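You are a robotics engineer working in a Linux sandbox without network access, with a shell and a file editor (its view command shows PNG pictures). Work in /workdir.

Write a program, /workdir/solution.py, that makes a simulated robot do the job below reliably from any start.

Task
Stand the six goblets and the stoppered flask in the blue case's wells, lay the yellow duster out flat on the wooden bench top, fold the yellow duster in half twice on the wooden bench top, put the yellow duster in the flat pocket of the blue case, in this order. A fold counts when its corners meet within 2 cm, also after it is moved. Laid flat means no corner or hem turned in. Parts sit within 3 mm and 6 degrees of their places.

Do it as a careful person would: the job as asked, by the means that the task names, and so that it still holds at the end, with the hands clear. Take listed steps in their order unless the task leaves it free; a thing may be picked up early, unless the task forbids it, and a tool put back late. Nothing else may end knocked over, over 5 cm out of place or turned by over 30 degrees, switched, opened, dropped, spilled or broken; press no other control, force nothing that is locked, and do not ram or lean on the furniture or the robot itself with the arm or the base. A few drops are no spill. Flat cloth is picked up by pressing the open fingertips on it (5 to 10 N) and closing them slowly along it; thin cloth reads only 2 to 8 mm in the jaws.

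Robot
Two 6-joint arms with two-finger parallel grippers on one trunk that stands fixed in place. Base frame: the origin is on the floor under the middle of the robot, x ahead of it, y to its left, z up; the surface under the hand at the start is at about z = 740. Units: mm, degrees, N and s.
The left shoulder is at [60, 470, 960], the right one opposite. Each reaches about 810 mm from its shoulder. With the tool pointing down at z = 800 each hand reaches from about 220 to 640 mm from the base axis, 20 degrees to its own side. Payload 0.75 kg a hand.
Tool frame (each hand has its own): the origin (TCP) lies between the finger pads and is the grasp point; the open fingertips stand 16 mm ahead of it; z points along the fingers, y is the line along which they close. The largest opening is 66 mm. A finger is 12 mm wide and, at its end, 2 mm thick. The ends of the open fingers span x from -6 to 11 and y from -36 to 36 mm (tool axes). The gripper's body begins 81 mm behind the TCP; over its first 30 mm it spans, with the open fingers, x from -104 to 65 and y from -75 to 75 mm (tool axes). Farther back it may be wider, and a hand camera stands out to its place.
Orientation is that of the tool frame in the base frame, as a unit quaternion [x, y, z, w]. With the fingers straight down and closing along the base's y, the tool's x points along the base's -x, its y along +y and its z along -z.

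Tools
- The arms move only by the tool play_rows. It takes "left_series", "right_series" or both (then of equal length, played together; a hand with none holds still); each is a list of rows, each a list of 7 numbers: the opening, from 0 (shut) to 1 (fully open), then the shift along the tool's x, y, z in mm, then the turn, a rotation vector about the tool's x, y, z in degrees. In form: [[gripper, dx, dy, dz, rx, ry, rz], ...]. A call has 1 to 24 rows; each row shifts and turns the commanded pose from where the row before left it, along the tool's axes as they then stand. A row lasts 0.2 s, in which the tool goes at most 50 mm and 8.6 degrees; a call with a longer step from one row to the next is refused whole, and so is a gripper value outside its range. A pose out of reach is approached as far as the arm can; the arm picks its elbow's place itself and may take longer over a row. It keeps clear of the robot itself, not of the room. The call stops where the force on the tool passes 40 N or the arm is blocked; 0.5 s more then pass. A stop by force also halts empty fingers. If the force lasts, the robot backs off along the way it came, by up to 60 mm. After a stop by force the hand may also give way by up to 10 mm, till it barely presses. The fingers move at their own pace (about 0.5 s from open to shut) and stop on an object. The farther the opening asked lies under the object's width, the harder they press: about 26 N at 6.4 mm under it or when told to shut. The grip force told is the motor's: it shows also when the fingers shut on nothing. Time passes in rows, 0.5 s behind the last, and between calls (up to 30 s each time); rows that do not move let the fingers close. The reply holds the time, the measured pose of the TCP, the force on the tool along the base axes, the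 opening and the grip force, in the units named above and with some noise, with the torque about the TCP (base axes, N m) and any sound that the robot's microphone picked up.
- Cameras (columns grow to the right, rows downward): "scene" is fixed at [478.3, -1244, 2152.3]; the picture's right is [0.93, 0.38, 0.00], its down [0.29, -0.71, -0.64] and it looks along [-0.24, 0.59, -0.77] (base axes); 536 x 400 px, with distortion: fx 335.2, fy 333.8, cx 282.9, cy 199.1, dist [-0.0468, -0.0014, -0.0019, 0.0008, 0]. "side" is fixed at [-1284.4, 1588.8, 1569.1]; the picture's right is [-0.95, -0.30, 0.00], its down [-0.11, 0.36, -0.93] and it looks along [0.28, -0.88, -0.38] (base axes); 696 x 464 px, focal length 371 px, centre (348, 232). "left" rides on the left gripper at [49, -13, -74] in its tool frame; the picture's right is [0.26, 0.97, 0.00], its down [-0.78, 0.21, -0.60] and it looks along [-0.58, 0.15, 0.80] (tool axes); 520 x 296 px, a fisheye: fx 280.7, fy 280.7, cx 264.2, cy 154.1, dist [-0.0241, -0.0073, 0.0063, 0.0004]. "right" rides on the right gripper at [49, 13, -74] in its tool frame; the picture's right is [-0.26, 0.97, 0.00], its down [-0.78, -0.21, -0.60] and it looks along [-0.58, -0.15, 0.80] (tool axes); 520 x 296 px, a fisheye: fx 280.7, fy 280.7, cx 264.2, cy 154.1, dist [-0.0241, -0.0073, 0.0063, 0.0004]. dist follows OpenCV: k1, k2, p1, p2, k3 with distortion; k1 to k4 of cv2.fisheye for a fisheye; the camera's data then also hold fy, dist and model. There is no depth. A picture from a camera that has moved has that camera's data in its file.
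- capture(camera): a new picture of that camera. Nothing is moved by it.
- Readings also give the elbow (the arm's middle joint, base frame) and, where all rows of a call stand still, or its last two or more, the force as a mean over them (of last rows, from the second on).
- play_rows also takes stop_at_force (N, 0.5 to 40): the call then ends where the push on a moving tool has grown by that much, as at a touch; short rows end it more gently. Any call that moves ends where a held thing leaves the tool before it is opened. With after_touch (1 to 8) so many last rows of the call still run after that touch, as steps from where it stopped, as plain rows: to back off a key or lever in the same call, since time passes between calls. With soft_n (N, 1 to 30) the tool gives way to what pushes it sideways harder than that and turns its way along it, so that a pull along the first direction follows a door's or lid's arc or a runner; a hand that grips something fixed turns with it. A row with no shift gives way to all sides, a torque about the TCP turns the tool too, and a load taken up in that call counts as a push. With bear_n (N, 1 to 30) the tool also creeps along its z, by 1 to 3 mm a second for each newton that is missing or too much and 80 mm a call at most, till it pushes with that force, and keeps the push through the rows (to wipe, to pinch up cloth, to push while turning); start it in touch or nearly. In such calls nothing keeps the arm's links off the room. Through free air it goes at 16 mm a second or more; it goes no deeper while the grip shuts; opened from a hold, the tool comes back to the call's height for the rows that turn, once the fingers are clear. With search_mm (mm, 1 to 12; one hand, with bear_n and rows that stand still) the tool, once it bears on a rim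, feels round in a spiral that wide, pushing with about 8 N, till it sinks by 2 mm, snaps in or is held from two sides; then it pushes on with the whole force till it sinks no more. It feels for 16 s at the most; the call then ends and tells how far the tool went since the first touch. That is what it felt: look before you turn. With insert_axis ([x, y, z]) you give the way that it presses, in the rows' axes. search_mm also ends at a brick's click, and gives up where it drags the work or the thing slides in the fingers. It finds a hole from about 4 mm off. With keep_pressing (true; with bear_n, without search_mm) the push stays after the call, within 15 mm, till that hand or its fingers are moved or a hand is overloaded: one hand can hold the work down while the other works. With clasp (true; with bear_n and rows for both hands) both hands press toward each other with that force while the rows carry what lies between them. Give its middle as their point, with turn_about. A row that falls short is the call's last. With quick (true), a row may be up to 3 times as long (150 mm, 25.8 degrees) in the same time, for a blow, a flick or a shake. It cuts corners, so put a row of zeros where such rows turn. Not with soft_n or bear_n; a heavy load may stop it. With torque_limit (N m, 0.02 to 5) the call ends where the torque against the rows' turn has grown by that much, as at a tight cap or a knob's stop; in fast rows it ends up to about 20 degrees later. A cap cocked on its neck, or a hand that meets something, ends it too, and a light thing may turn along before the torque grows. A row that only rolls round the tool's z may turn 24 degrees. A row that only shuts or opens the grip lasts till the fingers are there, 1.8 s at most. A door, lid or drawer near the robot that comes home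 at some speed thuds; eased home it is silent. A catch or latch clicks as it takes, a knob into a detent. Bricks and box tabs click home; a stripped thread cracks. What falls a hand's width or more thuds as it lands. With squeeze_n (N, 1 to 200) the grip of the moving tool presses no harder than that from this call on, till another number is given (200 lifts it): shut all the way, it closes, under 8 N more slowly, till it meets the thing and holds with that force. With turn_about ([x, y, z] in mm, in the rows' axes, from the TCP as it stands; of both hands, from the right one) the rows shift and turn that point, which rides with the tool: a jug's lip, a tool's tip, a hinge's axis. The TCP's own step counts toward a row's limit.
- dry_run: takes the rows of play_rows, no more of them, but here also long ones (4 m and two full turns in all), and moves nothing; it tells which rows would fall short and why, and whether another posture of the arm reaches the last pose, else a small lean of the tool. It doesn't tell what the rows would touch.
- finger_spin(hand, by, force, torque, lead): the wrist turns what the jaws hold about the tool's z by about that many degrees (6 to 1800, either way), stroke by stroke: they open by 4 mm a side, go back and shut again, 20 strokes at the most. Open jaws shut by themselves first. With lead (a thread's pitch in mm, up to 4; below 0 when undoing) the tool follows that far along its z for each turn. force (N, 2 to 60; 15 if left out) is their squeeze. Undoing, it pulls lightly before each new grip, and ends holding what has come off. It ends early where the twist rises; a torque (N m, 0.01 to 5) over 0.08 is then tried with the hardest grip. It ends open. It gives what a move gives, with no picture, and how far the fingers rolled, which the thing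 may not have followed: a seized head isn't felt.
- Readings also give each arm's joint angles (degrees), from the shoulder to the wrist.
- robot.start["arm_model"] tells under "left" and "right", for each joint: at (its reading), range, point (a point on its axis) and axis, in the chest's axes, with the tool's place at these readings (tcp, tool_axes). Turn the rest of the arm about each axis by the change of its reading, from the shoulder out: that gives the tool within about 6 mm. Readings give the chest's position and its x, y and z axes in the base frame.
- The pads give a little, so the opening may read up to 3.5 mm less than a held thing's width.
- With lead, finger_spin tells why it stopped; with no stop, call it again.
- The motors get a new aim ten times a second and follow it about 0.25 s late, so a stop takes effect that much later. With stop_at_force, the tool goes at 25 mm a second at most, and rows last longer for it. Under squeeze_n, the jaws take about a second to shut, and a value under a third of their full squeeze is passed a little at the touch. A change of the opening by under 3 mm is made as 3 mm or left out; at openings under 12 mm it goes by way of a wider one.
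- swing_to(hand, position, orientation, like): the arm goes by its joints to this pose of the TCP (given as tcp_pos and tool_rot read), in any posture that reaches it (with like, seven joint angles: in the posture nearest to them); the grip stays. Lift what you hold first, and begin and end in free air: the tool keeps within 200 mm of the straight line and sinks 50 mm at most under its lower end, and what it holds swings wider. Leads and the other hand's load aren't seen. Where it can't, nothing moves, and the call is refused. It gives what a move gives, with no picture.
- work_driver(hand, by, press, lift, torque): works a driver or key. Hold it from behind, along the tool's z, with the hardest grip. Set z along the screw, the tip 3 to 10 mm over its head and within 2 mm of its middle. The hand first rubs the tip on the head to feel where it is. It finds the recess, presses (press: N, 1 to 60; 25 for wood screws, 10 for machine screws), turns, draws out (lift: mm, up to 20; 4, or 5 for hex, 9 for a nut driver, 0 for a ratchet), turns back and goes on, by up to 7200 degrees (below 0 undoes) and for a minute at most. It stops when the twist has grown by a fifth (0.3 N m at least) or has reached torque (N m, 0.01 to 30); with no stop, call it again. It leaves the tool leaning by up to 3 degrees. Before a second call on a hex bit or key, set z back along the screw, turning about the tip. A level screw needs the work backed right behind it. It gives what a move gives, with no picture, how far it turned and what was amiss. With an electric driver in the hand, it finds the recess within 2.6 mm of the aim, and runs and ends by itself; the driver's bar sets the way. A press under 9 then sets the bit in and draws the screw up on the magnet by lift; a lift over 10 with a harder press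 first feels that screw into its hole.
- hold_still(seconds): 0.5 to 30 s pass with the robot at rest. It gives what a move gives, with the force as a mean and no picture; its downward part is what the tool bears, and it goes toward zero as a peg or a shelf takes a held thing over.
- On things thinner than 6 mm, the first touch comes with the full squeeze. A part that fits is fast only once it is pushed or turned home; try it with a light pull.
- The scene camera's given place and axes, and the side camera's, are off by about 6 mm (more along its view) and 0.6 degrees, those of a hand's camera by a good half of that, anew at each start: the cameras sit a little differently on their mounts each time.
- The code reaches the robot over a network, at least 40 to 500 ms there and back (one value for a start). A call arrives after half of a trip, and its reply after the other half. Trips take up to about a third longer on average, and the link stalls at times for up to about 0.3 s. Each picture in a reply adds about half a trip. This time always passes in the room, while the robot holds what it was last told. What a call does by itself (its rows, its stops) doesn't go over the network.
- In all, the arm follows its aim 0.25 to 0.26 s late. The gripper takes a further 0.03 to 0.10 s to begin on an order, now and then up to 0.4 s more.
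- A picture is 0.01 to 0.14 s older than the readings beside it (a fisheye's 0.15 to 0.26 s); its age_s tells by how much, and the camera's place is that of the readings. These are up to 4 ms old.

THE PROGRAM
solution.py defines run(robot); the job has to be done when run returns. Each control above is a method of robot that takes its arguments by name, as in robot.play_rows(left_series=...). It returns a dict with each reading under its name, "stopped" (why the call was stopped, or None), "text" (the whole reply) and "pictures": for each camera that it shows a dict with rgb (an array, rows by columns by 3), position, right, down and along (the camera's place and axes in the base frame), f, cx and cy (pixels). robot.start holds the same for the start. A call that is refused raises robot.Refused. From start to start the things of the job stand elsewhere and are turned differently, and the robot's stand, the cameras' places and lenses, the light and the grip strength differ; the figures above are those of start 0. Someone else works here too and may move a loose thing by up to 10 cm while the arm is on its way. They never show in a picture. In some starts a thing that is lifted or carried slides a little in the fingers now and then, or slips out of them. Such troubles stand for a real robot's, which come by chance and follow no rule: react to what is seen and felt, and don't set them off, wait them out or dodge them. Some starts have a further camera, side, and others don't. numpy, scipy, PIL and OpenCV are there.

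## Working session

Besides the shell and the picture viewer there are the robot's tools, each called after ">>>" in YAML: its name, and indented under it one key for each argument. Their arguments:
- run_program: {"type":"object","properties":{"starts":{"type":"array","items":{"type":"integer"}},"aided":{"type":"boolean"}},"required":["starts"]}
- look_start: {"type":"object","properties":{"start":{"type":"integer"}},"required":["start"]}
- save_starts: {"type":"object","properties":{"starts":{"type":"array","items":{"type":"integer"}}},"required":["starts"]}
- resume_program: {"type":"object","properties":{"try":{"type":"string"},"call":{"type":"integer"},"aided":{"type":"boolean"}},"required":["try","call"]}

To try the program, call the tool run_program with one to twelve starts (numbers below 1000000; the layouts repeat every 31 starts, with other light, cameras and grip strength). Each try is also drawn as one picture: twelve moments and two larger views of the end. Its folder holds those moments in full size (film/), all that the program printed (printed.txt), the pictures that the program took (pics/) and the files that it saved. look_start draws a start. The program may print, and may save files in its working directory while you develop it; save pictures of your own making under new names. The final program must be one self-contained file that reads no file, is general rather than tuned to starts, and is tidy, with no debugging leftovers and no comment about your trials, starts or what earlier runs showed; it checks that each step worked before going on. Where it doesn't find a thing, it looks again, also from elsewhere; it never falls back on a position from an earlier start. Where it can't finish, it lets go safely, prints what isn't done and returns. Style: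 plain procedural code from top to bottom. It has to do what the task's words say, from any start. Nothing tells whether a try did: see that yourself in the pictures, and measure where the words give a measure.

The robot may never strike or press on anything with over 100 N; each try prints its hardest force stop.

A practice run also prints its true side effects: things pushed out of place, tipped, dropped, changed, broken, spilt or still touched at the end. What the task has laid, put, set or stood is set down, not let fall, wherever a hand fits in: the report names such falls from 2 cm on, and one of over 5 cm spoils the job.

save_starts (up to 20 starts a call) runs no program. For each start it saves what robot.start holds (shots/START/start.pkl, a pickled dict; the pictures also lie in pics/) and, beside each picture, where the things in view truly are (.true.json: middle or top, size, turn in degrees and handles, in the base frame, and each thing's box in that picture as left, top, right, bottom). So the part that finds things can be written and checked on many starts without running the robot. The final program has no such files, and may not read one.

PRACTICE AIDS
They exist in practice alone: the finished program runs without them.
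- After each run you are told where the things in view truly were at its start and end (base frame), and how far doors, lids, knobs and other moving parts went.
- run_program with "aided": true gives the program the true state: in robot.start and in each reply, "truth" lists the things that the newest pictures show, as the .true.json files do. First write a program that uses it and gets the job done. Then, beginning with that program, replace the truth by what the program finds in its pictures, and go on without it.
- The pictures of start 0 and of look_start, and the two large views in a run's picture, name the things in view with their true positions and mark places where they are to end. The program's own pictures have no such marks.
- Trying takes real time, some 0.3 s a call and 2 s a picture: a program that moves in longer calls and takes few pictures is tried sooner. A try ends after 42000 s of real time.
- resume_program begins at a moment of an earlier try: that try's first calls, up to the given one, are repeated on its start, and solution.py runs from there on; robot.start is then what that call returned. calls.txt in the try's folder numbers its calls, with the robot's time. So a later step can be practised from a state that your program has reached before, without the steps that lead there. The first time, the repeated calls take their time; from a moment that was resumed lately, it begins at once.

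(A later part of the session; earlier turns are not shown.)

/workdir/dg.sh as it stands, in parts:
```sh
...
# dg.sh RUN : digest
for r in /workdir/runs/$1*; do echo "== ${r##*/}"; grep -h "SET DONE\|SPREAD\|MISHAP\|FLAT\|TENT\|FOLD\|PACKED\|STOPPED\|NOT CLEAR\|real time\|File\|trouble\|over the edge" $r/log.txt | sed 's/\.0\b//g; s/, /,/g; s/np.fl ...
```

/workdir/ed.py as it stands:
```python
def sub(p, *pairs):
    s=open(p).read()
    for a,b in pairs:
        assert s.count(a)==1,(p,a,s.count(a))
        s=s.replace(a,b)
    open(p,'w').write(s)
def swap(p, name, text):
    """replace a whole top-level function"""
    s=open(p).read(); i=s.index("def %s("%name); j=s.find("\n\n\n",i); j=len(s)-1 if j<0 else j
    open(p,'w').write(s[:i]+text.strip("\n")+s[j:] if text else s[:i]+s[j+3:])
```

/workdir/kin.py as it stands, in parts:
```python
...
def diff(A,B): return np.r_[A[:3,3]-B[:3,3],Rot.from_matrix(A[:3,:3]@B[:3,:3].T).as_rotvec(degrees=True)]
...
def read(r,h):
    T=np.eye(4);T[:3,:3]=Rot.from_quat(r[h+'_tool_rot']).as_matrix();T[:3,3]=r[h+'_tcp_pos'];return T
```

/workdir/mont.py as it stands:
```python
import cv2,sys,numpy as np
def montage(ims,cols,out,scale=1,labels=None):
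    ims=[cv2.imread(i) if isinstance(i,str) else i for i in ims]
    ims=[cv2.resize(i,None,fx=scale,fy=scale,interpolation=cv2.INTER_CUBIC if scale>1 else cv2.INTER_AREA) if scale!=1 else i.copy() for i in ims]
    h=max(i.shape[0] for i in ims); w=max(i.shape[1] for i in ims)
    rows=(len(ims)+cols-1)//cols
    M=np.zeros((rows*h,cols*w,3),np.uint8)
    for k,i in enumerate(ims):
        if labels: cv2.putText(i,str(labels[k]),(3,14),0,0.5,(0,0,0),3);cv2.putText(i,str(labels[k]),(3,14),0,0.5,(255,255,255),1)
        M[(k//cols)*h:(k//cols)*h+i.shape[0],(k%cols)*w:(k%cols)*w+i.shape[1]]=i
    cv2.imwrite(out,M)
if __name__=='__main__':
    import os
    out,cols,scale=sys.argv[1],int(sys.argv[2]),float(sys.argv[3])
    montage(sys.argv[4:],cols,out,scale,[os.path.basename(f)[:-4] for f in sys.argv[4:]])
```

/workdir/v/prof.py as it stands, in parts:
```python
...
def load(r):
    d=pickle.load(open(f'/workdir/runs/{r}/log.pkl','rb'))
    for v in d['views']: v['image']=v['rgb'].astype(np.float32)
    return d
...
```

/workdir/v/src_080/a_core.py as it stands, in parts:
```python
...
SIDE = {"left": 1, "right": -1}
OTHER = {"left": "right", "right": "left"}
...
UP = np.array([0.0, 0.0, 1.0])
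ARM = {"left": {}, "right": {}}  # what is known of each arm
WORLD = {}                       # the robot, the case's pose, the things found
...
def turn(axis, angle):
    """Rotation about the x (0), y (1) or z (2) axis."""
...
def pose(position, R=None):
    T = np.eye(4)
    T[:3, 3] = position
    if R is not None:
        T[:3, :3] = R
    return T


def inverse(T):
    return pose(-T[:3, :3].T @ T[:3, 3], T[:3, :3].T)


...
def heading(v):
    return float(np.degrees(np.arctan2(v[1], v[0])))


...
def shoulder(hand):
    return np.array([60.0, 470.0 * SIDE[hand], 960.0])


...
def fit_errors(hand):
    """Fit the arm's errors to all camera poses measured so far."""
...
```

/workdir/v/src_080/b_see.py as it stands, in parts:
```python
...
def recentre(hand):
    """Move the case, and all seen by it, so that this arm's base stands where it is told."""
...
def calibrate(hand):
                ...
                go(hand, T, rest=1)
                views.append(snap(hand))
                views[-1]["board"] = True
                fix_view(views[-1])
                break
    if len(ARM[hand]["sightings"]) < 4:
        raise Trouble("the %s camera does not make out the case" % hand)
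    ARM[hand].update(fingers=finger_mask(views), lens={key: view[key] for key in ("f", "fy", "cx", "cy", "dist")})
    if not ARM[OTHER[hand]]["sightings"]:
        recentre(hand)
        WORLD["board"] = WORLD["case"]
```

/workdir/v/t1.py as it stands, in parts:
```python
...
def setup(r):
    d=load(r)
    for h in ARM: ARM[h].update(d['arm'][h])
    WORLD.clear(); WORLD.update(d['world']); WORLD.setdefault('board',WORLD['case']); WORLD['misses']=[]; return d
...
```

```bash
cd /workdir && sed -n '185,301p' src/b_see.py
```

```text
def pixel_slopes(view, T, points, n):
    """How far edge points move along their normals for each nudge of the camera."""
    at = project(view, points, T)
    return np.stack([((project(view, points, nudged(T, 0.01 * e)) - at) * n).sum(1) / 0.01 for e in np.eye(6)], 1)


def track_case(view, guess, doubt):
    """The camera's pose from the case's edges, starting at `guess`; with its weight and the edges that fit."""
    to_case, prior = inverse(WORLD["case"]), np.linalg.inv(doubt)
    spread = 5 * np.sqrt(np.trace(doubt[3:, 3:])) + 1.2 * np.sqrt(np.trace(doubt[:3, :3]))
    T, H, fits = guess, np.zeros((6, 6)), 0
    for reach in [r for r in (22, 14, 8) if r < 3 * spread] + [5, 3, 2]:
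        points, found, n = find_case_edges(view, to_case @ T, reach)
        if len(points) < 15:
            return guess, np.zeros((6, 6)), 0
        points, scale = carry(WORLD["case"], points), max(0.4, reach / 6)
        J = pixel_slopes(view, T, points, n)
        for _ in range(5):
            miss = ((found - project(view, points, T)) * n).sum(1)
            w = 1 / (1 + (miss / scale) ** 2) / (1.5 * scale) ** 2
            H = J.T @ (w[:, None] * J)
            T = nudged(T, np.linalg.solve(H + prior, J.T @ (w * miss) + prior @ gap(guess, T)))
        fits = int((np.abs(miss) < 0.5).sum())
        if reach == 2 and fits < 0.55 * len(points):
            fits = 0
    return T, H, fits


def match_case(view):
    """Rough pose of the case as this picture shows it, or None."""
    step = 5.0
    grid = level_grid(100, 850, -600, 600, 770, step)
    r, g, b = np.moveaxis(sample(view["image"], project(view, grid)), -1, 0)
    lit = np.maximum(np.maximum(r, g), b) > 95
    red = np.where((r > 1.7 * g) & (r > 1.4 * b) & (b > 0.9 * g) & lit, 1.0, -0.7 * lit).astype(np.float32)
    green = ((g > 1.25 * r) & (g > 1.05 * b) & (g > 50)).astype(np.float32)
    patch, best = level_grid(-330, 331, -330, 331, 0, step), (0, None)
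    for yaw in range(-180, 180, 4):
        x, y, _ = np.moveaxis(patch @ turn(2, yaw), -1, 0)
        lining = (np.abs(x) < 151) & (np.abs(y) < 96)
        border = (np.abs(x) < 185) & (np.abs(y) < 130) & ~lining
        felt = (np.abs(x) < 159) & (y < -100) & (y > -287)
        score = sum(cv2.filter2D(layer, -1, kernel.astype(np.float32), borderType=cv2.BORDER_CONSTANT)
                    for layer, kernel in ((red, lining), (-np.maximum(red, 0), border), (0.5 * green, felt)))
        at = np.unravel_index(score.argmax(), score.shape)
        if score[at] > best[0]:
            best = (score[at], pose([*grid[at][:2], 0], turn(2, yaw)))
    return best[1] if best[0] > 1200 else None


POSE_NOISE = np.diag(np.array([0.6, 0.6, 0.7, 0.12, 0.12, 0.12]) ** 2)


def fix_view(view, guess=None):
    """Correct a picture's pose by the case, if it shows, and learn the arm's errors from it."""
    hand = view["hand"]
    C, J = camera_model(hand, view["q"])
    T, H, fits = track_case(view, C if guess is None else guess, J @ ARM[hand]["doubt"] @ J.T + 3 * POSE_NOISE)
    view.update(T=C, fixed=fits >= (40 if len(ARM[hand]["sightings"]) > 3 else 120))
    if view["fixed"]:
        view["T"] = T
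        if fits >= 90:
            weight = np.linalg.inv(np.linalg.inv(H + 1e-6 * np.eye(6)) + POSE_NOISE)
            ARM[hand]["sightings"] = (ARM[hand]["sightings"] + [(view["q"], T, weight)])
            fit_errors(hand)
    dev_print("view", view.get("id"), hand, "fits", fits, "off", gap(T, C).round(1))  #DEV
    return view


def follow_case(view, spread):
    """Correct a picture's pose by the case, which may have shifted by about `spread`; returns the edges that fit."""
    C, case = view["T"], WORLD["case"]
    J = np.eye(6)[:, [0, 1, 5]]
    J[:3, 2] = np.radians(np.cross(UP, C[:3, 3] - case[:3, 3]))
    free = np.diag([1, 1, 0.05]) * spread ** 2
    doubt = POSE_NOISE + J @ free @ J.T
    T, _, fits = track_case(view, C, doubt)
    if fits >= 25:
        x, y, yaw = -free @ J.T @ np.linalg.solve(doubt, gap(T, C))
        WORLD["case"] = nudged(case, np.array([x, y, 0, 0, 0, yaw]))
        view["T"] = WORLD["case"] @ inverse(case) @ T
    dev_print("case", view.get("id"), "fits", fits, "moved", gap(WORLD["case"], WORLD["board"])[[0, 1, 5]].round(1), "camera", gap(view["T"], C).round(1)); view["case"] = WORLD["case"]  #DEV
    return fits


def refind_case(view):
    """As follow_case, after a time in which the case may have been moved far."""
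    if follow_case(view, 2.0) < 40:
        known, seen = WORLD["case"], match_case(view)
        WORLD["case"] = known if seen is None else seen
        if follow_case(view, 6.0) < 40:
            WORLD["case"] = known


def viewing_pose(hand, target, yaw, tilt, distance):
    """The tool's pose that shows `target` in the open upper middle of its camera's picture."""
    R = aimed(yaw, tilt)
    sight = R @ unit([-0.40, 0.10 * SIDE[hand], 0.91])
    return pose(np.asarray(target) - distance * sight - R @ ARM[hand]["mount"][:3, 3], R)


def park(hand):
    go(hand, pose([300, 430 * SIDE[hand], 1010], aimed(0)))


def recentre(hand):
    """Move the case, and all seen by it, so that this arm's base stands where it is told."""
    arm = ARM[hand]
    level = np.array([1, 1, 0, 0, 0, 0]) * arm["errors"][:6]
    level[5] = arm["errors"][5] - SIDE[hand] * arm["errors"][6]
    back = inverse(base_error(hand, level))
    WORLD["case"] = back @ WORLD["case"]
    arm["sightings"] = [(q, back @ T, weight) for q, T, weight in arm["sightings"]]
    arm["errors"][[0, 1, 5, 6]] = 0
    fit_errors(hand)
```

```bash
cd /workdir && python3 - <<'EOF'
from ed import *
swap('src/b_see.py','recentre','''def recentre():
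    """Move the case, and all seen by it, till the arms stand as nearly as they can where they are told."""
    hands, weights = [hand for hand in ARM if ARM[hand]["sightings"]], np.array([1, 1, 2.5])
    slopes = [np.c_[np.eye(3)[:, :2], np.radians(np.cross(UP, shoulder(hand))) + UP] for hand in hands]
    for _ in range(12):
        offs = [ARM[hand]["errors"][[0, 1, 5]] - SIDE[hand] * ARM[hand]["errors"][6] * UP for hand in hands]
        motion = np.linalg.lstsq(np.vstack(weights[:, None] * slopes), np.ravel(weights * offs), rcond=None)[0]
        back = inverse(pose((*motion[:2], 0), turn(2, motion[2])))
        WORLD["board"] = WORLD["case"] = back @ WORLD["case"]
        for hand, slope in zip(hands, slopes):
            ARM[hand]["sightings"] = [(q, back @ T, weight) for q, T, weight in ARM[hand]["sightings"]]
            ARM[hand]["errors"][[0, 1, 5]] -= slope @ motion
            fit_errors(hand)
''')
sub('src/b_see.py',('''    if not ARM[OTHER[hand]]["sightings"]:
        recentre(hand)
        WORLD["board"] = WORLD["case"]
''','''    recentre()
'''))
EOF
./build.sh t_cloth; cd v; cat > e80.py <<'EOF'
from t1 import *
for r in sorted(glob.glob('/workdir/runs/080*')):
    d=setup(r.split('/')[-1]); WORLD['case']=WORLD['board']
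    ARM['right']['sightings']=ARM['right']['sightings'][:7]; L=ARM['left']['sightings'][:6]; ARM['left']['sightings']=[]
    o=lambda:((WORLD['board'][:2,3]-WORLD['true_case'][:2]).round(),round(heading(WORLD['board'][:3,0]),1))
    a=o(); old=WORLD['case']; recentre(); b=o()
    M=WORLD['case']@inverse(old); ARM['left']['sightings']=[(q,M@T,w) for q,T,w in L]; ARM['left']['errors'][:]=0; ARM['left']['sightings']=ARM['left']['sightings'][:5]; fit_errors('left'); recentre()
    print(r[-7:],a,b,o(),'R',ARM['right']['errors'][[0,1,5,6,9,10,11]].round(1),'L',ARM['left']['errors'][[0,1,5,6,9,10,11]].round(1))
EOF
python3 e80.py | sed 's/array//g; s/np.float64//g'
```

```text
_start0 (([-7.,  8.]), 1.0) (([-8.,  7.]), 0.7) (([-3.,  1.]), 0.1) R [ 0.5 -2.5 -0.1 -0.5  2.8  0.7 -0.8] L [-0.5  2.5 -0.1  0.5 -1.3  1.4  2. ]
start10 (([-8.,  3.]), 0.4) (([-9.,  3.]), 0.2) (([-5., -2.]), -0.2) R [ 0.6 -2.4 -0.1 -0.4  0.8  1.4 -3.5] L [-0.6  2.4 -0.2  1.1 -1.6 -0.8 -0.5]
start13 (([2., 0.]), -0.0) (([2., 0.]), -0.1) (([0., 2.]), 0.1) R [-0.4  0.5  0.   0.2 -0.3 -0.5 -2.5] L [ 0.4 -0.5  0.1 -0.7  1.2  1.3  2.6]
start14 (([ 5., -5.]), -1.0) (([ 6., -5.]), -0.6) (([-2.,  3.]), 0.5) R [-0.6  0.8  0.2  0.9 -1.6 -0.7 -3.6] L [ 0.6 -0.8  0.1 -0.5  0.4  2.1 -1.1]
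start19 (([-5.,  8.]), 0.9) (([-5.,  7.]), 0.6) (([-3.,  2.]), 0.2) R [-0.2 -3.  -0.1 -0.4  2.5  0.3 -1.3] L [ 0.2  3.   0.1 -0.7  3.4  0.1 -0. ]
_start2 (([ 6., -2.]), -0.1) (([ 6., -2.]), -0.0) (([3., 1.]), 0.3) R [-0.5  0.6  0.   0.3 -1.2 -1.   1.3] L [ 0.5 -0.6  0.1 -0.8  1.3  0.7 -1.6]
start22 (([ 4., -9.]), -0.9) (([ 4., -9.]), -0.8) (([-1., -3.]), -0.1) R [-0.3  0.9  0.1  0.6 -2.8  0.5  0.2] L [ 0.3 -0.9  0.  -0.1  1.1 -0.5  0.2]
start24 (([13., -1.]), -0.1) (([14., -1.]), 0.1) (([13., -1.]), 0.1) R [-0.5 -1.1  0.   0.1 -0.9 -3.5  1.9] L [ 0.5  1.1  0.2 -1.   2.8 -1.8  0.2]
_start3 (([-3., -4.]), -0.6) (([-4., -5.]), -0.6) (([-3., -4.]), -0.7) R [ 0.   0.9 -0.  -0.1 -2.2  3.4 -1.5] L [-0.  -0.9  0.  -0.   0.9  0.4  0.1]
_start4 (([10.,  5.]), 0.7) (([10.,  5.]), 0.5) (([6., 8.]), 1.0) R [-0.4 -1.   0.1  0.4  1.6 -3.  -2.5] L [ 0.4  1.   0.1 -0.6 -0.7  0.8  0.6]
_start7 (([-10.,   8.]), 1.0) (([-11.,   8.]), 0.8) (([ 1., -1.]), -0.6) R [ 1.1  0.8 -0.2 -1.2  2.5  0.8 -0.5] L [-1.1 -0.8 -0.2  1.3 -3.5 -1.   3.3]
_start9 (([-9., 20.]), 5.3) (([-11.,  20.]), 2.5) (([5., 5.]), 0.6) R [ 0.7 -2.2 -0.3 -1.6  6.5 -1.5  0.4] L [-0.7  2.2 -0.   0.1 -1.6 -0.4 -1.3]
```

```bash
cd /workdir && grep -v "map view\| then \|case [0-9]\|  hem \|MARK\|lack \|stretch\|flat?\|ironed\|drag" runs/080_start7/log.txt | sed -n '/^\[174/,/^\[325/p' | sed 's/\.0\b//g; s/, /,/g; s/ {}//; s/np.float64//g; s/array//g; s/  */ /g; s/,74[12]\]/]/g; s/sides.*//' | cut -c1-160
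```

```text
[174 362s] FLAT open 0.97 top 750 corners [[616,452],[351,511],[285,252],[545,191]] 
[175 363s] frame [[292,253],[556,187],[630,456],[358,519]] goal [389. 228.] skew 5.8
[175 363s] open 0.97 top 750 corners [[616,452],[351,511],[285,252],[545,191]] 
[182 379s] frame [[242,95],[516,87],[537,361],[268,372]] goal [389. 228.] skew 14.4
[182 379s] open 0.96 top 752 corners [[529,360],[263,372],[237,105],[509,96]] 
[185 385s] hems right view 35 [144.7 125.8] true [-146.7 125.3] along [-12. 2.] tilt 26
[185 385s] aim right shift -3.3 extra -13 size 271 270.5
[188 390s] hems left view 36 [140.4 130.7] true [-141.8 124.4] along [ -9. -21.] tilt 0
[188 390s] aim left shift -4.6 extra -0 size 271 271.1
[191 394s] pinch right [381. 106. 744.] yaw 85 tilt 26 down [ 3. 3.5 -1.8 0.7 -0.3 -0.3] [ -8.6 -13.6 8.4]
[194 399s] pinch left [398. 352. 744.] yaw -95 tilt 0 down [ 0.7 -0.7 1.3 -0.5 -0.1 -0. ] [ 1. -0.8 10.6]
[197 404s] width 1.9
[200 411s] width 2
[201 411s] pinched open 0.85 top 769 corners [[518,357],[279,369],[262,101],[482,87]] 
[203 413s] tent open 0.7 top 813 corners [[499,354],[300,369],[276,102],[456,84]] 
[204 413s] hems left view 37 [100.6 102.7] true [-101.2 97.7] along [-11. -10.] tilt 1
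[205 413s] hems right view 38 [108.8 80.4] true [-104.2 74.9] along [-14. -17.] tilt 26
[205 413s] TENT excess {'left': (8.5),'right': (-21.9)} along -2.4
[214 433s] MISHAP its halves came out unequal
[215 433s] mishap open 0.97 top 750 corners [[607,346],[337,369],[308,104],[564,74]] 
[225 452s] FLAT open 0.97 top 750 corners [[607,346],[337,369],[308,104],[564,74]] 
[226 454s] frame [[309,105],[580,73],[622,349],[342,374]] goal [389. 228.] skew 8.7
[226 454s] open 0.97 top 750 corners [[607,346],[337,369],[308,104],[564,74]] 
[235 474s] frame [[270,72],[542,100],[528,374],[253,349]] goal [389. 228.] skew 10.2
[235 474s] open 0.97 top 749 corners [[518,374],[249,349],[272,78],[529,101]] 
[243 491s] frame [[257,87],[536,97],[529,374],[258,359]] goal [389. 228.] skew 10.3
[243 491s] open 0.96 top 748 corners [[520,373],[255,359],[257,92],[523,100]] 
[246 496s] hems right view 43 [147.4 nan] true [-143.6 122.4] along [-20. -14.] tilt 32
[246 496s] aim right shift nan extra -1.1 size 276 nan
[249 502s] hems left view 44 [141.5 129.4] true [-141.8 123.1] along [ -7. -19.] tilt 0
[249 502s] aim left shift -1.4 extra -6.1 size 276 271
[252 506s] pinch right [401. 113. 744.] yaw 85 tilt 32 down [ 3.6 4. -1.3 1. -0.6 -0.4] [-6.2 -8.9 8.2]
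[255 511s] pinch left [394. 354. 744.] yaw -89 tilt 0 down [ 1.6 -0.7 1.3 -0.4 -0.2 0.2] [-0.6 -0.1 10.7]
[258 517s] width 1.8
[261 523s] width 1.9
[262 523s] pinched open 0.88 top 770 corners [[513,372],[273,367],[268,95],[504,98]] 
[264 526s] tent open 0.7 top 818 corners [[496,368],[296,363],[296,94],[475,94]] 
[265 526s] hems left view 45 [ 99.5 105.3] true [-99.8 100.2] along [-12. -10.] tilt 1
[266 526s] hems right view 46 [109.8 79.9] true [-107.7 71.3] along [-20. -26.] tilt 33
[266 526s] TENT excess {'left': (12.3),'right': (-23.4)} along -9.3
[275 545s] MISHAP its halves came out unequal
[276 545s] mishap open 0.97 top 750 corners [[600,374],[331,365],[330,97],[592,98]] 
[291 573s] FLAT open 0.98 top 749 corners [[565,408],[293,409],[289,137],[552,136]] 
[292 574s] frame [[292,135],[568,135],[578,412],[297,415]] goal [389. 228.] skew 6.5
[292 574s] open 0.98 top 749 corners [[565,408],[293,409],[289,137],[552,136]] 
[301 596s] frame [[241,79],[523,92],[518,367],[248,360]] goal [389. 228.] skew 10.7
[301 596s] open 0.99 top 749 corners [[509,368],[246,361],[242,88],[510,97]] 
[304 602s] hems right view 50 [153.8 124.5] true [-145.7 122.2] along [-12. -2.] tilt 26
[304 602s] aim right shift -14.6 extra -1.3 size 276 278.3
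[307 607s] hems left view 51 [138.3 131.5] true [-138.4 124.5] along [-11. -19.] tilt 0
[307 607s] aim left shift 3.2 extra -11.7 size 276 269.8
[310 612s] pinch right [374. 101. 744.] yaw 90 tilt 24 down [ 1.3 4.5 -1.8 1.1 -0.4 0.2] [ -9.4 -14.7 8.6]
[313 616s] pinch left [387. 348. 744.] yaw -90 tilt 0 down [-0.2 1.4 1.2 -0.1 0.3 0.4] [-4.5 2.2 10.5]
[316 627s] width 1.6
[319 634s] width 1.6
[320 634s] pinched open 0.87 top 765 corners [[491,376],[254,351],[270,78],[501,102]] 
[322 637s] tent open 0.73 top 807 corners [[477,377],[279,350],[290,80],[486,102]] 
[323 637s] hems left view 52 [108. 95.] true [-109.9 86. ] along [ 4. -33.] tilt 0
[324 637s] hems right view 53 [ 90.8 112. ] true [-84.8 110.5] along [-24. 8.] tilt 24
[324 637s] TENT excess {'left': (-6.4),'right': (27.8)} along 29.5
[333 657s] MISHAP its halves came out unequal
[334 657s] mishap open 0.96 top 749 corners [[585,371],[320,346],[337,77],[594,95]] 
[349 685s] FLAT open 0.97 top 749 corners [[529,393],[262,367],[286,95],[542,120]] 
[350 686s] frame [[281,82],[552,114],[536,388],[257,360]] goal [389. 228.] skew 10.1
[350 686s] open 0.97 top 749 corners [[529,393],[262,367],[286,95],[542,120]] 
[359 704s] frame [[257,89],[538,107],[531,379],[261,366]] goal [389. 228.] skew 13.7
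[359 704s] open 0.96 top 749 corners [[519,381],[260,370],[258,97],[523,109]] 
[362 710s] hems right view 57 [148.8 122.5] true [-144.8 120.1] along [-16. -5.] tilt 32
[362 710s] aim right shift -5.3 extra -16.5 size 276 271.3
[365 716s] hems left view 58 [136.4 131.1] true [-135.9 123. ] along [-15. -25.] tilt 0
[365 716s] aim left shift 0.2 extra -7.1 size 276 267.5
[368 720s] pinch right [398. 113. 744.] yaw 80 tilt 30 down [ 2.9 2.4 -1.3 0.8 -0.2 -0.3] [ -7.5 -11.5 9. ]
[371 724s] pinch left [397. 358. 744.] yaw -90 tilt 0 down [ 1.6 -0.2 1.1 0.2 -0.1 -0.4] [ 0.5 0.7 11. ]
[374 735s] width 1.9
[377 746s] width 1.8
[378 746s] pinched open 0.88 top 765 corners [[509,391],[277,367],[283,93],[519,117]] 
[380 748s] tent open 0.72 top 810 corners [[498,386],[298,364],[310,93],[496,111]] 
[381 748s] hems left view 59 [100.2 105.8] true [-99.5 100.5] along [-10. -27.] tilt 0
[382 748s] hems right view 60 [98.4 94.7] true [-92.9 92.2] along [-18. -4.] tilt 31
[382 748s] TENT excess {'left': (12.1),'right': (2.8)} along 8.6
[391 767s] MISHAP its halves came out unequal
[392 767s] mishap open 0.98 top 749 corners [[598,391],[335,366],[349,97],[609,115]] 
[407 795s] FLAT open 0.98 top 748 corners [[545,413],[276,388],[298,116],[558,140]] 
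[408 796s] frame [[301,114],[573,141],[559,417],[279,392]] goal [389. 228.] skew 8.2
[408 796s] open 0.98 top 748 corners [[545,413],[276,388],[298,116],[558,140]] 
[417 818s] frame [[247,78],[530,99],[518,373],[249,356]] goal [389. 228.] skew 13.9
[417 818s] open 0.96 top 748 corners [[507,374],[248,360],[249,87],[515,102]] 
[420 824s] hems right view 64 [155.4 nan] true [-146. 121.] along [-14. -3.] tilt 30
[420 824s] aim right shift nan extra -18 size 277 nan
[423 829s] hems left view 65 [138.2 130.2] true [-136.8 122.2] along [-12. -23.] tilt 0
[423 829s] aim left shift 2.6 extra -10.3 size 277 268.5
[426 833s] pinch right [395. 104. 744.] yaw -269 tilt 30 down [ 2.7 5. -1.2 1. -0.3 -0.1] [-10.7 -14.5 8.1]
[429 838s] pinch left [386. 350. 744.] yaw -88 tilt 0 down [ 1.2 0.3 1. -0. -0.1 0.6] [ 0.8 -0.3 10.7]
[432 844s] width 2
[435 850s] width 1.6
[436 850s] pinched open 0.82 top 769 corners [[487,376],[268,350],[287,77],[498,101]] 
[438 852s] tent open 0.65 top 818 corners [[475,370],[290,348],[313,78],[473,95]] 
[439 852s] hems left view 66 [96.6 91.5] true [-97.8 87.6] along [ -4. -19.] tilt 1
[440 852s] hems right view 67 [92.8 79.4] true [-85.1 76.2] along [-24. -12.] tilt 30
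[440 852s] TENT excess {'left': (1.4),'right': (-6.9)} along 9.3
[445 863s] skew 9.3 drift 36
[446 863s] hanging open 0.13 top 919 corners [[426,399,807],[425,398,795],[427,127,778],[427,134,808]] 
[453 880s] FOLD1 area 37356 
[458 895s] bench end 659 0.28472608 [ 282. 506. 1305.] board says 666.872940247213
[461 904s] felt [389.9 666.6 719.9] seen 659 [ 6.5 9.1 -3.8]
[462 906s] to end [ 4. 318.] -3 size 278
[475 938s] to end [ 0. 149.] 3 size 278
[485 962s] to end [ 0. 13.] 0 size 278
[492 973s] to end [0. 1.] 0 size 278
[492 973s] at end area 37356 
[496 985s] clamp tip [373.1 666.4 746.6] 2.6 [ -8.8 -10.5 14.1] [372. 668. 741. -90. 56. -90.]
[497 985s] clamped open 0.48 top 764 corners [[414,692],[410,685,743],[404,410],[396,418]] 
[504 1000s] FOLD2 area 21875 
[505 1001s] MISHAP the corners do not meet after the second fold
[506 1001s] mishap open 0.28 top 766 corners [[422,388,743],[419,400],[404,412],[398,416]] 
[516 1017s] SPREAD
[520 1024s] pinch left [371. 438. 744.] yaw 44 tilt 0 down [ 0.5 -1.2 2.3 -0.1 0.1 0.2] [-0.4 0.9 10.9]
[523 1034s] width 1.9
[537 1057s] lowest right [ 398. 114. 1081.] views 4 hang 287 angle 103 ('c3','err',([1.,2.,1.]),'others',([ -1., 73.,105.,258.]))
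[537 1057s] clamp right [ 396. 116. 1109. 110. 130. 70.] cost -22.5 of -44.9 opening 66
[542 1070s] clamped 1.6 span 268 corners in tool [[14,2,-11],[30,97,-6]]
[583 1136s] lowest left [ 385. -2. 1057.] views 4 hang 339 angle 101 ('c1','err',([-1., 1., 0.]),'others',([ -0., 95.,129.,343.]))
[583 1136s] cone [23. 24. 24. 24. 24. 25.]
[583 1136s] clamp left [ 416. 34. 1142. -106. 150. 4.] cost -31 of -31 opening 52
[588 1150s] clamped 1.6 span 259 corners in tool [[53,21,48],[89,-28,-39]]
[596 1173s] draped open 0.51 top 823 corners [[266,251,746],[448,437,745],[364,308,743],[397,74,821]] 
[600 1181s] glance view 99 n 1 area 36661 open 0.58
[600 1181s] open 0.58 top 823 corners [[261,252,746],[466,421],[362,303,743],[398,74,821]] 
[603 1188s] pinch left [320. 223. 744.] yaw -51 tilt 0 down [-0.3 -0.8 0.7 -0.2 0.2 -0.1] [ 1.7 -1.3 11.2]
[606 1193s] width 1.9
[612 1207s] hung open 0.11 top 1092 corners [[322,332,1064],[358,327,833],[428,118,869],[338,80,1085]] 
[631 1252s] FLAT open 0.97 top 748 corners [[315,354,743],[583,338],[561,67],[292,89,746]] 
[632 1253s] frame [[296,80],[569,58],[598,334],[322,351]] goal [389. 228.] skew 8
[632 1253s] open 0.97 top 748 corners [[315,354,743],[583,338],[561,67],[292,89,746]] 
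[641 1274s] frame [[270,81],[539,95],[539,368],[263,359]] goal [389. 228.] skew 8.2
[641 1274s] open 0.96 top 750 corners [[256,359,744],[526,368],[532,101],[264,90,745]] 
[644 1280s] hems right view 104 [138.5 134.5] true [-140. 128.] along [-10. -2.] tilt 28
[644 1280s] aim right shift 4.4 extra -15.5 size 273 272.9
[647 1285s] hems left view 105 [146.8 127.4] true [-151.2 118.7] along [-12. -18.] tilt 0
[647 1285s] aim left shift -2.5 extra -12.8 size 273 274.2
[650 1290s] pinch right [410. 103. 744.] yaw 75 tilt 28 down [ 2.8 3.2 -1.5 1.2 -0.4 -0.2] [ -7.3 -10.4 8.5]
[653 1294s] pinch left [404. 349. 744.] yaw -89 tilt 0 down [ 0.9 0.7 1.1 -0. 0.1 0.5] [-1.9 1.3 10.6]
[656 1300s] width 1.9
[659 1307s] width 1.9
[660 1307s] pinched open 0.84 top 765 corners [[286,367,743],[509,370],[514,95],[276,96,744]] 
[662 1309s] tent open 0.72 top 807 corners [[303,367,743],[490,369],[497,96],[293,97,745]] 
[663 1309s] hems left view 106 [104. 91.5] true [-105.9 81.1] along [-20. -22.] tilt 1
[664 1309s] hems right view 107 [117.9 90.7] true [-116.1 87.9] along [-5. -7.] tilt 27
[664 1309s] TENT excess {'left': (-6),'right': (-20.7)} along 0.1
[673 1329s] MISHAP its halves came out unequal
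[674 1329s] mishap open 0.95 top 752 corners [[345,369,743],[605,364],[596,92],[332,100,745]] 
[689 1356s] FLAT open 0.96 top 750 corners [[299,405,743],[564,389],[543,120],[281,134,745]] 
[690 1358s] frame [[283,131],[557,119],[581,391],[303,409]] goal [389. 228.] skew 7.4
[690 1358s] open 0.96 top 750 corners [[299,405,743],[564,389],[543,120],[281,134,745]] 
[699 1380s] frame [[245,82],[526,91],[522,364],[254,360]] goal [389. 228.] skew 9.4
[699 1380s] open 0.96 top 751 corners [[250,363,744],[509,367],[514,96],[246,91,745]] 
[702 1386s] hems right view 111 [151.4 125.1] true [-146.5 121.4] along [-10. -2.] tilt 28
[702 1386s] aim right shift -9.1 extra -5.6 size 275 276.4
[705 1391s] hems left view 112 [138.5 127.2] true [-139.9 119. ] along [-15. -22.] tilt 0
[705 1391s] aim left shift 0.6 extra -9.3 size 275 265.6
[708 1396s] pinch right [383. 102. 744.] yaw 89 tilt 26 down [ 3.7 3.9 -1.7 0.9 -0.4 -0.6] [ -8.3 -13.1 7.9]
[711 1400s] pinch left [389. 347. 744.] yaw -90 tilt 0 down [-0.4 -0.1 1.1 -0.4 0. 0.1] [-1.4 0.4 10.5]
[714 1407s] width 1.8
[717 1418s] width 2
[718 1418s] pinched open 0.85 top 769 corners [[270,367,744],[492,369],[497,95],[261,95,745]] 
[720 1421s] tent open 0.68 top 817 corners [[288,361,743],[471,368],[475,95],[290,90,744]] 
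[721 1421s] hems left view 113 [101. 89.8] true [-104.5 78.1] along [-12. -25.] tilt 1
[722 1421s] hems right view 114 [98.4 92.9] true [-93.3 91.4] along [-16. -5.] tilt 27
[722 1421s] TENT excess {'left': (-4.7),'right': (1)} along 12.5
[727 1432s] skew 12.5 drift 36
[728 1432s] hanging open 0.09 top 918 corners [[428,399,787],[453,403,800],[442,139,781],[431,127,783]] 
[735 1448s] FOLD1 area 36878 
[736 1449s] to end [ 0. 310.] -2 size 278
[747 1473s] to end [ 0. 141.] 3 size 278
[756 1494s] to end [0. 6.] 1 size 278
[765 1511s] to end [ 0. -1.] 1 size 278
[765 1511s] at end area 36878 
[769 1523s] clamp tip [369.6 666.4 747.3] 2.2 [ -9.4 -10.6 16.9] [370. 668. 741. -91. 56. -90.]
[770 1523s] clamped open 0.47 top 761 corners [[416,690,744],[412,688,749],[416,417,743],[415,416]] 
[777 1538s] FOLD2 area 20731 
[790 1574s] turned area 21062 
[790 1574s] to end [ 0. 38.] 1 size 144
[798 1587s] to end [ 0. -1.] -1 size 144
[798 1587s] at end area 21062 
[802 1598s] clamp tip [413.1 662.1 747.7] 3.1 [-10.2 -11. 18.4] [411. 668. 741. -89. 52. -90.]
[803 1598s] clamped open 0.26 top 765 corners [[439,686,763],[442,685,755],[434,683,754],[433,684,749]] 
[814 1633s] glance view 126 n 1 area 19622 open 0.25
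[814 1633s] PACKED area 19622 
[815 1635s] room [14. 25. 19. 23.]
[815 1635s] CLOTH DONE
[815 1635s] real time 4458
```

```bash
cd /workdir && cat > v/stair.py <<'EOF'
import re,glob,sys,numpy as np
f=lambda s:[float(x) for x in s.replace('[',' ').replace(']',' ').split()]
rows=[]
for r in sorted(sum([glob.glob('/workdir/runs/%s*'%a) for a in sys.argv[1:]],[])):
    st={}; n=0
    for l in open(r+'/log.txt'):
        m=re.search(r'hems (\w+) view \d+ (\[.*?\]) true (\[.*?\]).*tilt (\d+)',l)
        if m:
            s=st.setdefault(m[1],{}); k='tent' if 'down' in s else 'hover'
            s[k]=(np.diff(f(m[2]))[0],sum(f(m[3]))); s['tilt']=int(m[4])
        m=re.search(r'aim (\w+) shift (\S+) extra (\S+)',l)
        if m: st[m[1]].update(shift=float(m[2]),extra=float(m[3]))
        m=re.search(r'pinch (\w+) .* down (\[.*?\])',l)
        if m and 'extra' in st.get(m[1],{}): st[m[1]]['down']=f(m[2])
        if 'frame' in l: st={}; skew=float(l.split()[-1])
        if 'TENT' in l:
            for h in ('left','right'):
                s=st[h]
                if 'tent' in s: rows.append((h,s['extra']-2*s['down'][0] if s['shift']==s['shift'] else np.nan,s['hover'][1]-s['hover'][0],*s['tent'],n,skew,r[-11:],s['tilt']))
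            n+=1; st={}
for h in ('left','right'):
    print(h,'pred / true-cam at hover / tent cam / tent true / nth / skew')
    for x in sorted([x for x in rows if x[0]==h],key=lambda x:np.nan_to_num(x[1],nan=99)): print('  %6.1f %6.1f  %6.1f %6.1f  %d %5.1f %s %d'%x[1:])
EOF
python3 v/stair.py 080 079 078 077
```

```text
left pred / true-cam at hover / tent cam / tent true / nth / skew
   -14.6  -13.1   -12.5  -24.8  5   8.2 /080_start7 1
   -12.7   -6.6    -5.1  -10.2  4  13.9 /080_start7 1
   -12.4    nan   -14.2  -13.8  2   6.3 /079_start2 0
   -11.4    3.4   -16.7  -14.7  2   6.1 080_start13 1
   -11.3   -7.1   -13.0  -23.9  2  10.7 /080_start7 0
   -10.8   -1.1     0.7   -2.3  1   7.6 /080_start4 1
   -10.7  -10.0     nan  -10.2  0  -5.0 078_start20 1
   -10.7   -6.1     nan   -9.0  1  -3.3 078_start20 1
   -10.3   -7.6     5.6    1.0  3  13.7 /080_start7 0
    -9.9    5.7     4.2   11.0  0   7.4 080_start14 0
    -9.4    0.6     nan    5.0  1   8.0 077_start22 1
    -9.3   -6.6     5.8    0.4  1  10.3 /080_start7 1
    -8.9    7.4     5.9   12.7  1  -2.2 080_start14 0
    -8.5   -9.6   -11.2  -26.4  6   9.4 /080_start7 1
    -6.9   -1.0     3.7    3.0  0  12.9 /080_start4 1
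    -6.6    3.1     0.5    5.0  1   8.0 080_start13 1
    -6.5   -2.2     nan   -1.2  0  10.5 077_start22 0
    -5.8  -14.3     3.5  -10.9  0   5.2 080_start10 2
    -5.7   -7.1    -0.2   -5.3  1  12.0 /080_start0 1
    -5.5    3.0   -10.4  -10.0  1   9.8 080_start22 0
    -5.1  -11.8    -7.9  -27.6  2  11.0 /080_start0 1
    -3.6    3.0   -19.9  -19.3  2  13.3 080_start22 1
    -3.5    nan    10.2   10.4  1   7.1 /079_start2 0
    -2.6    nan    -6.0  -11.0  0   7.8 /079_start2 1
    -2.4    nan   -31.9  -29.3  1  12.4 080_start24 0
    -2.2  -10.3    -2.6  -11.6  0  14.8 080_start19 1
    -1.9   -8.7     0.6   -2.3  0  16.5 /080_start0 1
    -1.4   -7.7     2.1   -3.5  0  14.4 /080_start7 1
    -1.1    1.9    -4.2   -3.5  0   9.8 080_start13 1
    -0.2    5.1     5.4    9.0  0   6.9 079_start14 0
     2.4    nan   -10.5   -5.9  3   1.4 080_start24 0
     3.5    2.7     3.0    7.4  3   9.4 080_start22 1
     3.8    4.0    -1.3    4.6  0  17.2 080_start22 1
     4.2    nan    -4.4    3.0  2   0.7 080_start24 1
    11.8    nan    -0.7    9.7  0  37.0 080_start24 0
right pred / true-cam at hover / tent cam / tent true / nth / skew
   -28.2  -12.0     nan  -66.7  0  37.0 080_start24 34
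   -23.7    6.6   -23.5  -26.1  1   8.0 080_start13 28
   -23.2    nan   -10.3  -14.8  2   6.3 /079_start2 35
   -22.3    1.6    -3.7   -0.7  3  13.7 /080_start7 31
   -21.1    3.3    -5.9  -10.0  3   9.4 080_start22 24
   -21.1   -8.0   -27.2  -28.2  5   8.2 /080_start7 27
   -19.9    nan     nan  -21.9  1  12.4 080_start24 42
   -19.5   47.6     5.3   37.8  1  -3.3 078_start20 26
   -19.0   -2.5   -28.4  -29.3  0  14.4 /080_start7 26
   -18.4    7.5   -17.9  -15.3  0  14.8 080_start19 16
   -17.6   -0.5   -20.2  -22.6  0  17.2 080_start22 15
   -17.1    4.5     1.8    4.2  1   8.0 077_start22 12
   -15.3    4.0   -21.4  -21.7  0  16.5 /080_start0 10
   -15.3    5.9     0.5    1.2  0  10.5 077_start22 18
   -14.6    1.5    -4.5   -3.3  2  13.3 080_start22 12
   -13.0    1.2    -5.5   -1.9  6   9.4 /080_start7 27
   -11.6    5.4   -13.2  -13.2  2   6.1 080_start13 21
   -11.2    7.0    -6.5   -1.8  2  11.0 /080_start0 18
   -11.1    6.6    -2.0    4.2  0   7.4 080_start14 35
   -11.0    1.1     2.2    1.8  0   5.2 080_start10 38
   -11.0    nan   -12.8  -69.3  2   0.7 080_start24 36
   -11.0    nan   -13.9   -9.6  3   1.4 080_start24 34
    -9.7    3.1    -2.1    2.9  1  -2.2 080_start14 44
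    -9.5    5.0     1.6    1.7  0   9.8 080_start13 10
    -8.6    6.6     nan    2.3  0   6.9 079_start14 32
    -8.1   58.8    29.2   39.0  0  -5.0 078_start20 23
    -4.1    3.7    11.8   16.6  1   9.8 080_start22 22
    -3.9    5.8    21.2   25.7  2  10.7 /080_start7 24
     nan    nan    10.7   14.1  0   7.8 /079_start2 30
     nan    nan     nan   21.6  1   7.1 /079_start2 35
     nan    nan   -14.9  -21.6  1  12.0 /080_start0 22
     nan    nan     nan   -3.1  0  12.9 /080_start4 28
     nan    nan    -4.5    2.1  1   7.6 /080_start4 35
     nan    nan   -29.9  -36.4  1  10.3 /080_start7 33
     nan    nan   -13.4   -8.9  4  13.9 /080_start7 30
```

```bash
cd /workdir && cat > v/folds.py <<'EOF'
import re,glob,sys,numpy as np
np.set_printoptions(suppress=True)
C=lambda l:np.array(eval(re.search(r'corners (\[\[.*?\]\])',l)[1]),float)
I=lambda v:str(np.round(v).astype(int).tolist()).replace(' ','')
for r in sorted(sum([glob.glob('/workdir/runs/%s*'%a) for a in sys.argv[1:]],[])):
    L=open(r+'/log.txt').read().splitlines(); k=None
    for i,l in enumerate(L):
        if '] frame' in l and 'corners' in L[i+1]:
            c=C(L[i+1]); m=c.mean(0); k=[int(np.argmin(np.linalg.norm(c[:,:2]-m[:2]-d,axis=1))) for d in ((-139,-139),(139,-139),(139,139),(-139,139))]
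            f=c[k]; a=f[1]+f[2]-f[0]-f[3]; b=f[2]+f[3]-f[0]-f[1]; ts=278*a@b/np.linalg.norm(a)/np.linalg.norm(b); sk=l.split()[-1]
        if 'TENT' in l: tent=' '.join(re.findall(r'[-\d.]+(?=\))|nan',l.replace('np.float64','')))+' along '+l.split()[-1]
        if ' drift ' in l: drift=l.split()[-1]
        if k is None or 'corners [[' not in l: continue
        f=C(l)[k]
        if ' hanging ' in l: hang='hang dz R %d L %d'%(f[0,2]-f[1,2],f[3,2]-f[2,2])
        if 'FOLD1' in l: print(r[-11:],'skew',sk,'true %.0f'%ts,'|',tent,'drift',drift,hang,'| R',I((f[1]-f[0])[:2]),'L',I((f[2]-f[3])[:2]),re.search(r'sides (\[.*?\])',l)[1].replace(' ',''))
        for tag in ('clamped','FOLD2','turned','PACKED'):
            if '] '+tag in l and (tag!='clamped' or np.ptp(f[:,1])>100): print('      %-7s from bottom corner:'%tag,[I((f[j]-f[0])[:2]) for j in (1,2,3)] if tag!='clamped' else ('R',I((f[1]-f[0])[:2]),'L',I((f[2]-f[3])[:2])))
EOF
python3 v/folds.py 080 | tr -d "'"
```

```text
/080_start0 skew 12.0 true 10 | 6.3 -8.5 along 3.9 drift 16 hang dz R -16 L 0 | R [6,18] L [6,15] [124,293,148,281]
/080_start0 skew 11.0 true 1 | -1.3 0.0 along 11.7 drift 36 hang dz R 1 L -33 | R [5,-2] L [-18,-16] [146,282,118,275]
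      clamped from bottom corner: (R, [4,-2], L, [-15,-5])
      FOLD2   from bottom corner: [[3,-4], [-15,3], [-3,4]]
      turned  from bottom corner: [[3,4], [-4,-14], [-6,-2]]
      PACKED  from bottom corner: [[2,2], [-4,-15], [-5,-8]]
080_start10 skew 5.2 true 0 | 9.9 8.6 along 4.5 drift 18 hang dz R 6 L -2 | R [4,-1] L [3,-1] [139,282,144,282]
      clamped from bottom corner: (R, [3,-1], L, [2,-1])
      FOLD2   from bottom corner: [[2,0], [5,-9], [3,-9]]
      turned  from bottom corner: [[-1,2], [8,6], [7,5]]
      PACKED  from bottom corner: [[2,1], [16,-1], [16,0]]
080_start13 skew 6.1 true 7 | -10.1 -6.8 along 8.0 drift 32 hang dz R -13 L -14 | R [-8,6] L [1,4] [145,286,132,276]
      clamped from bottom corner: (R, [-8,7], L, [5,4])
      FOLD2   from bottom corner: [[-8,4], [-2,-2], [-4,6]]
      turned  from bottom corner: [[-4,-8], [1,-1], [-6,-4]]
      PACKED  from bottom corner: [[4,-7], [9,-5], [3,-7]]
080_start14 skew 7.4 true -2 | 10.7 4.6 along 4.0 drift 16 hang dz R 8 L 1 | R [5,-9] L [22,-13] [137,290,138,276]
      clamped from bottom corner: (R, [4,-9], L, [21,-6])
      FOLD2   from bottom corner: [[1,-8], [3,-15], [-16,-18]]
080_start14 skew -2.2 true -2 | 12.4 4.4 along -6.6 drift 0 hang dz R 4 L -1 | R [4,-5] L [6,-4] [139,281,133,280]
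      clamped from bottom corner: (R, [3,-4], L, [8,-3])
      FOLD2   from bottom corner: [[3,-4], [-4,-11], [-10,-13]]
      turned  from bottom corner: [[2,1], [8,-6], [10,-12]]
      PACKED  from bottom corner: [[4,0], [10,-6], [14,-17]]
080_start19 skew 14.8 true 4 | 3.9 -11.4 along 6.4 drift 26 hang dz R -27 L -1 | R [-15,-6] L [5,-6] [140,285,143,273]
      clamped from bottom corner: (R, [-15,-4], L, [6,-5])
      FOLD2   from bottom corner: [[-12,-5], [11,-6], [7,-8]]
      turned  from bottom corner: [[5,-13], [6,11], [7,7]]
      PACKED  from bottom corner: [[6,-16], [5,9], [11,3]]
080_start22 skew 9.4 true 9 | 9.5 0.7 along 4.5 drift 18 hang dz R -15 L 3 | R [-13,-3] L [10,-5] [138,284,145,279]
      clamped from bottom corner: (R, [-11,0], L, [8,-1])
      FOLD2   from bottom corner: [[-11,0], [1,3], [-6,5]]
      turned  from bottom corner: [[0,-11], [-3,2], [-6,-5]]
      PACKED  from bottom corner: [[3,-13], [-3,3], [-5,-6]]
080_start24 skew 0.7 true 3 | 2.1 -6.3 along -3.9 drift 0 hang dz R -30 L -9 | R [-25,-5] L [28,-2] [148,273,132,279]
080_start24 skew 1.4 true 11 | -4.0 -7.4 along -0.4 drift 0 hang dz R -19 L -8 | R [-2,13] L [-11,16] [133,294,140,281]
      clamped from bottom corner: (R, [0,14], L, [-12,18])
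      FOLD2   from bottom corner: [[2,13], [-5,-13], [10,3]]
/080_start4 skew 7.6 true 4 | 7.2 1.9 along 4.7 drift 19 hang dz R 0 L -14 | R [7,8] L [0,7] [140,290,134,270]
      clamped from bottom corner: (R, [8,8], L, [-1,8])
      FOLD2   from bottom corner: [[6,6], [9,7], [12,21]]
      turned  from bottom corner: [[-6,6], [-8,10], [-21,11]]
      PACKED  from bottom corner: [[2,0], [1,-2], [-13,0]]
/080_start7 skew 13.9 true 11 | 1.4 -6.9 along 9.3 drift 36 hang dz R -30 L -12 | R [-10,7] L [4,7] [129,288,135,280]
      clamped from bottom corner: (R, [-8,8], L, [4,7])
      FOLD2   from bottom corner: [[-6,4], [18,-24], [15,-12]]
/080_start7 skew 9.4 true 4 | -4.7 1.0 along 12.5 drift 36 hang dz R 2 L -13 | R [1,1] L [-4,-1] [142,276,121,283]
      clamped from bottom corner: (R, [1,1], L, [-4,-2])
      FOLD2   from bottom corner: [[0,-1], [0,-9], [3,-6]]
      turned  from bottom corner: [[1,-1], [9,0], [6,3]]
      PACKED  from bottom corner: [[0,-2], [7,-3], [4,-2]]
```

```bash
cd /workdir && cat > v/at.py <<'EOF'
import pickle,sys,cv2,re,glob
sys.path.insert(0,'/workdir')
from mont import montage
# at.py RUN cols scale crop TAG[,TAG] [starts] : the map before each log line with TAG -> v/a.png
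ims=[];lab=[];c=int(sys.argv[4])
for r in sorted(glob.glob('/workdir/runs/%s*'%sys.argv[1])):
    s=r.split('start')[1]
    if len(sys.argv)>6 and s not in sys.argv[6].split(','): continue
    S=pickle.load(open(r+'/log.pkl','rb'))['shown']
    for l in open(r+'/log.txt'):
        m=re.search(r'(map|glance) view (\d+)',l)
        if m: i=int(m[2])
        for t in sys.argv[5].split(','):
            if '] '+t in l: ims.append(S[i][c:400-c,c:400-c,::-1].copy()); lab.append('%s:%d %s'%(s,i,t))
montage(ims,int(sys.argv[2]),'/workdir/v/a.png',float(sys.argv[3]),lab)
EOF
python3 v/at.py 080 8 0.9 100 PACKED,FOLD2 0,4,7,10,13,14,19,22; grep -h "felt" runs/080_start{0,10,13,14,19,22,24,4,7}/log.txt | cut -c1-70
```

```text
[400 779s] felt [388.4 617.7 717.5] seen 618.0 [ 5.4  6.7 -5.4]
[368 794s] felt [387.1 666.7 718.1] seen 663.0 [ 6.7  9.4 -4.2]
[385 752s] felt [389.  609.  718.5] seen 607.0 [ 5.3  6.6 -4.3]
[355 852s] felt [390.6 654.7 716.2] seen 650.0 [ 4.3  7.2 -3.8]
[381 786s] felt [390.1 614.7 716.5] seen 610.0 [ 5.4  6.2 -3.7]
[443 945s] felt [391.4 603.5 718.9] seen 601.0 [ 3.8  5.8 -3.2]
[1283 2860s] felt [387.5 710.9 715.6] seen 708.0 [ 6.3  8.9 -3.8]
[352 726s] felt [389.5 665.9 714.6] seen 667.0 [ 4.9  7.3 -5.5]
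[461 904s] felt [389.9 666.6 719.9] seen 659.0 [ 6.5  9.1 -3.8]
```

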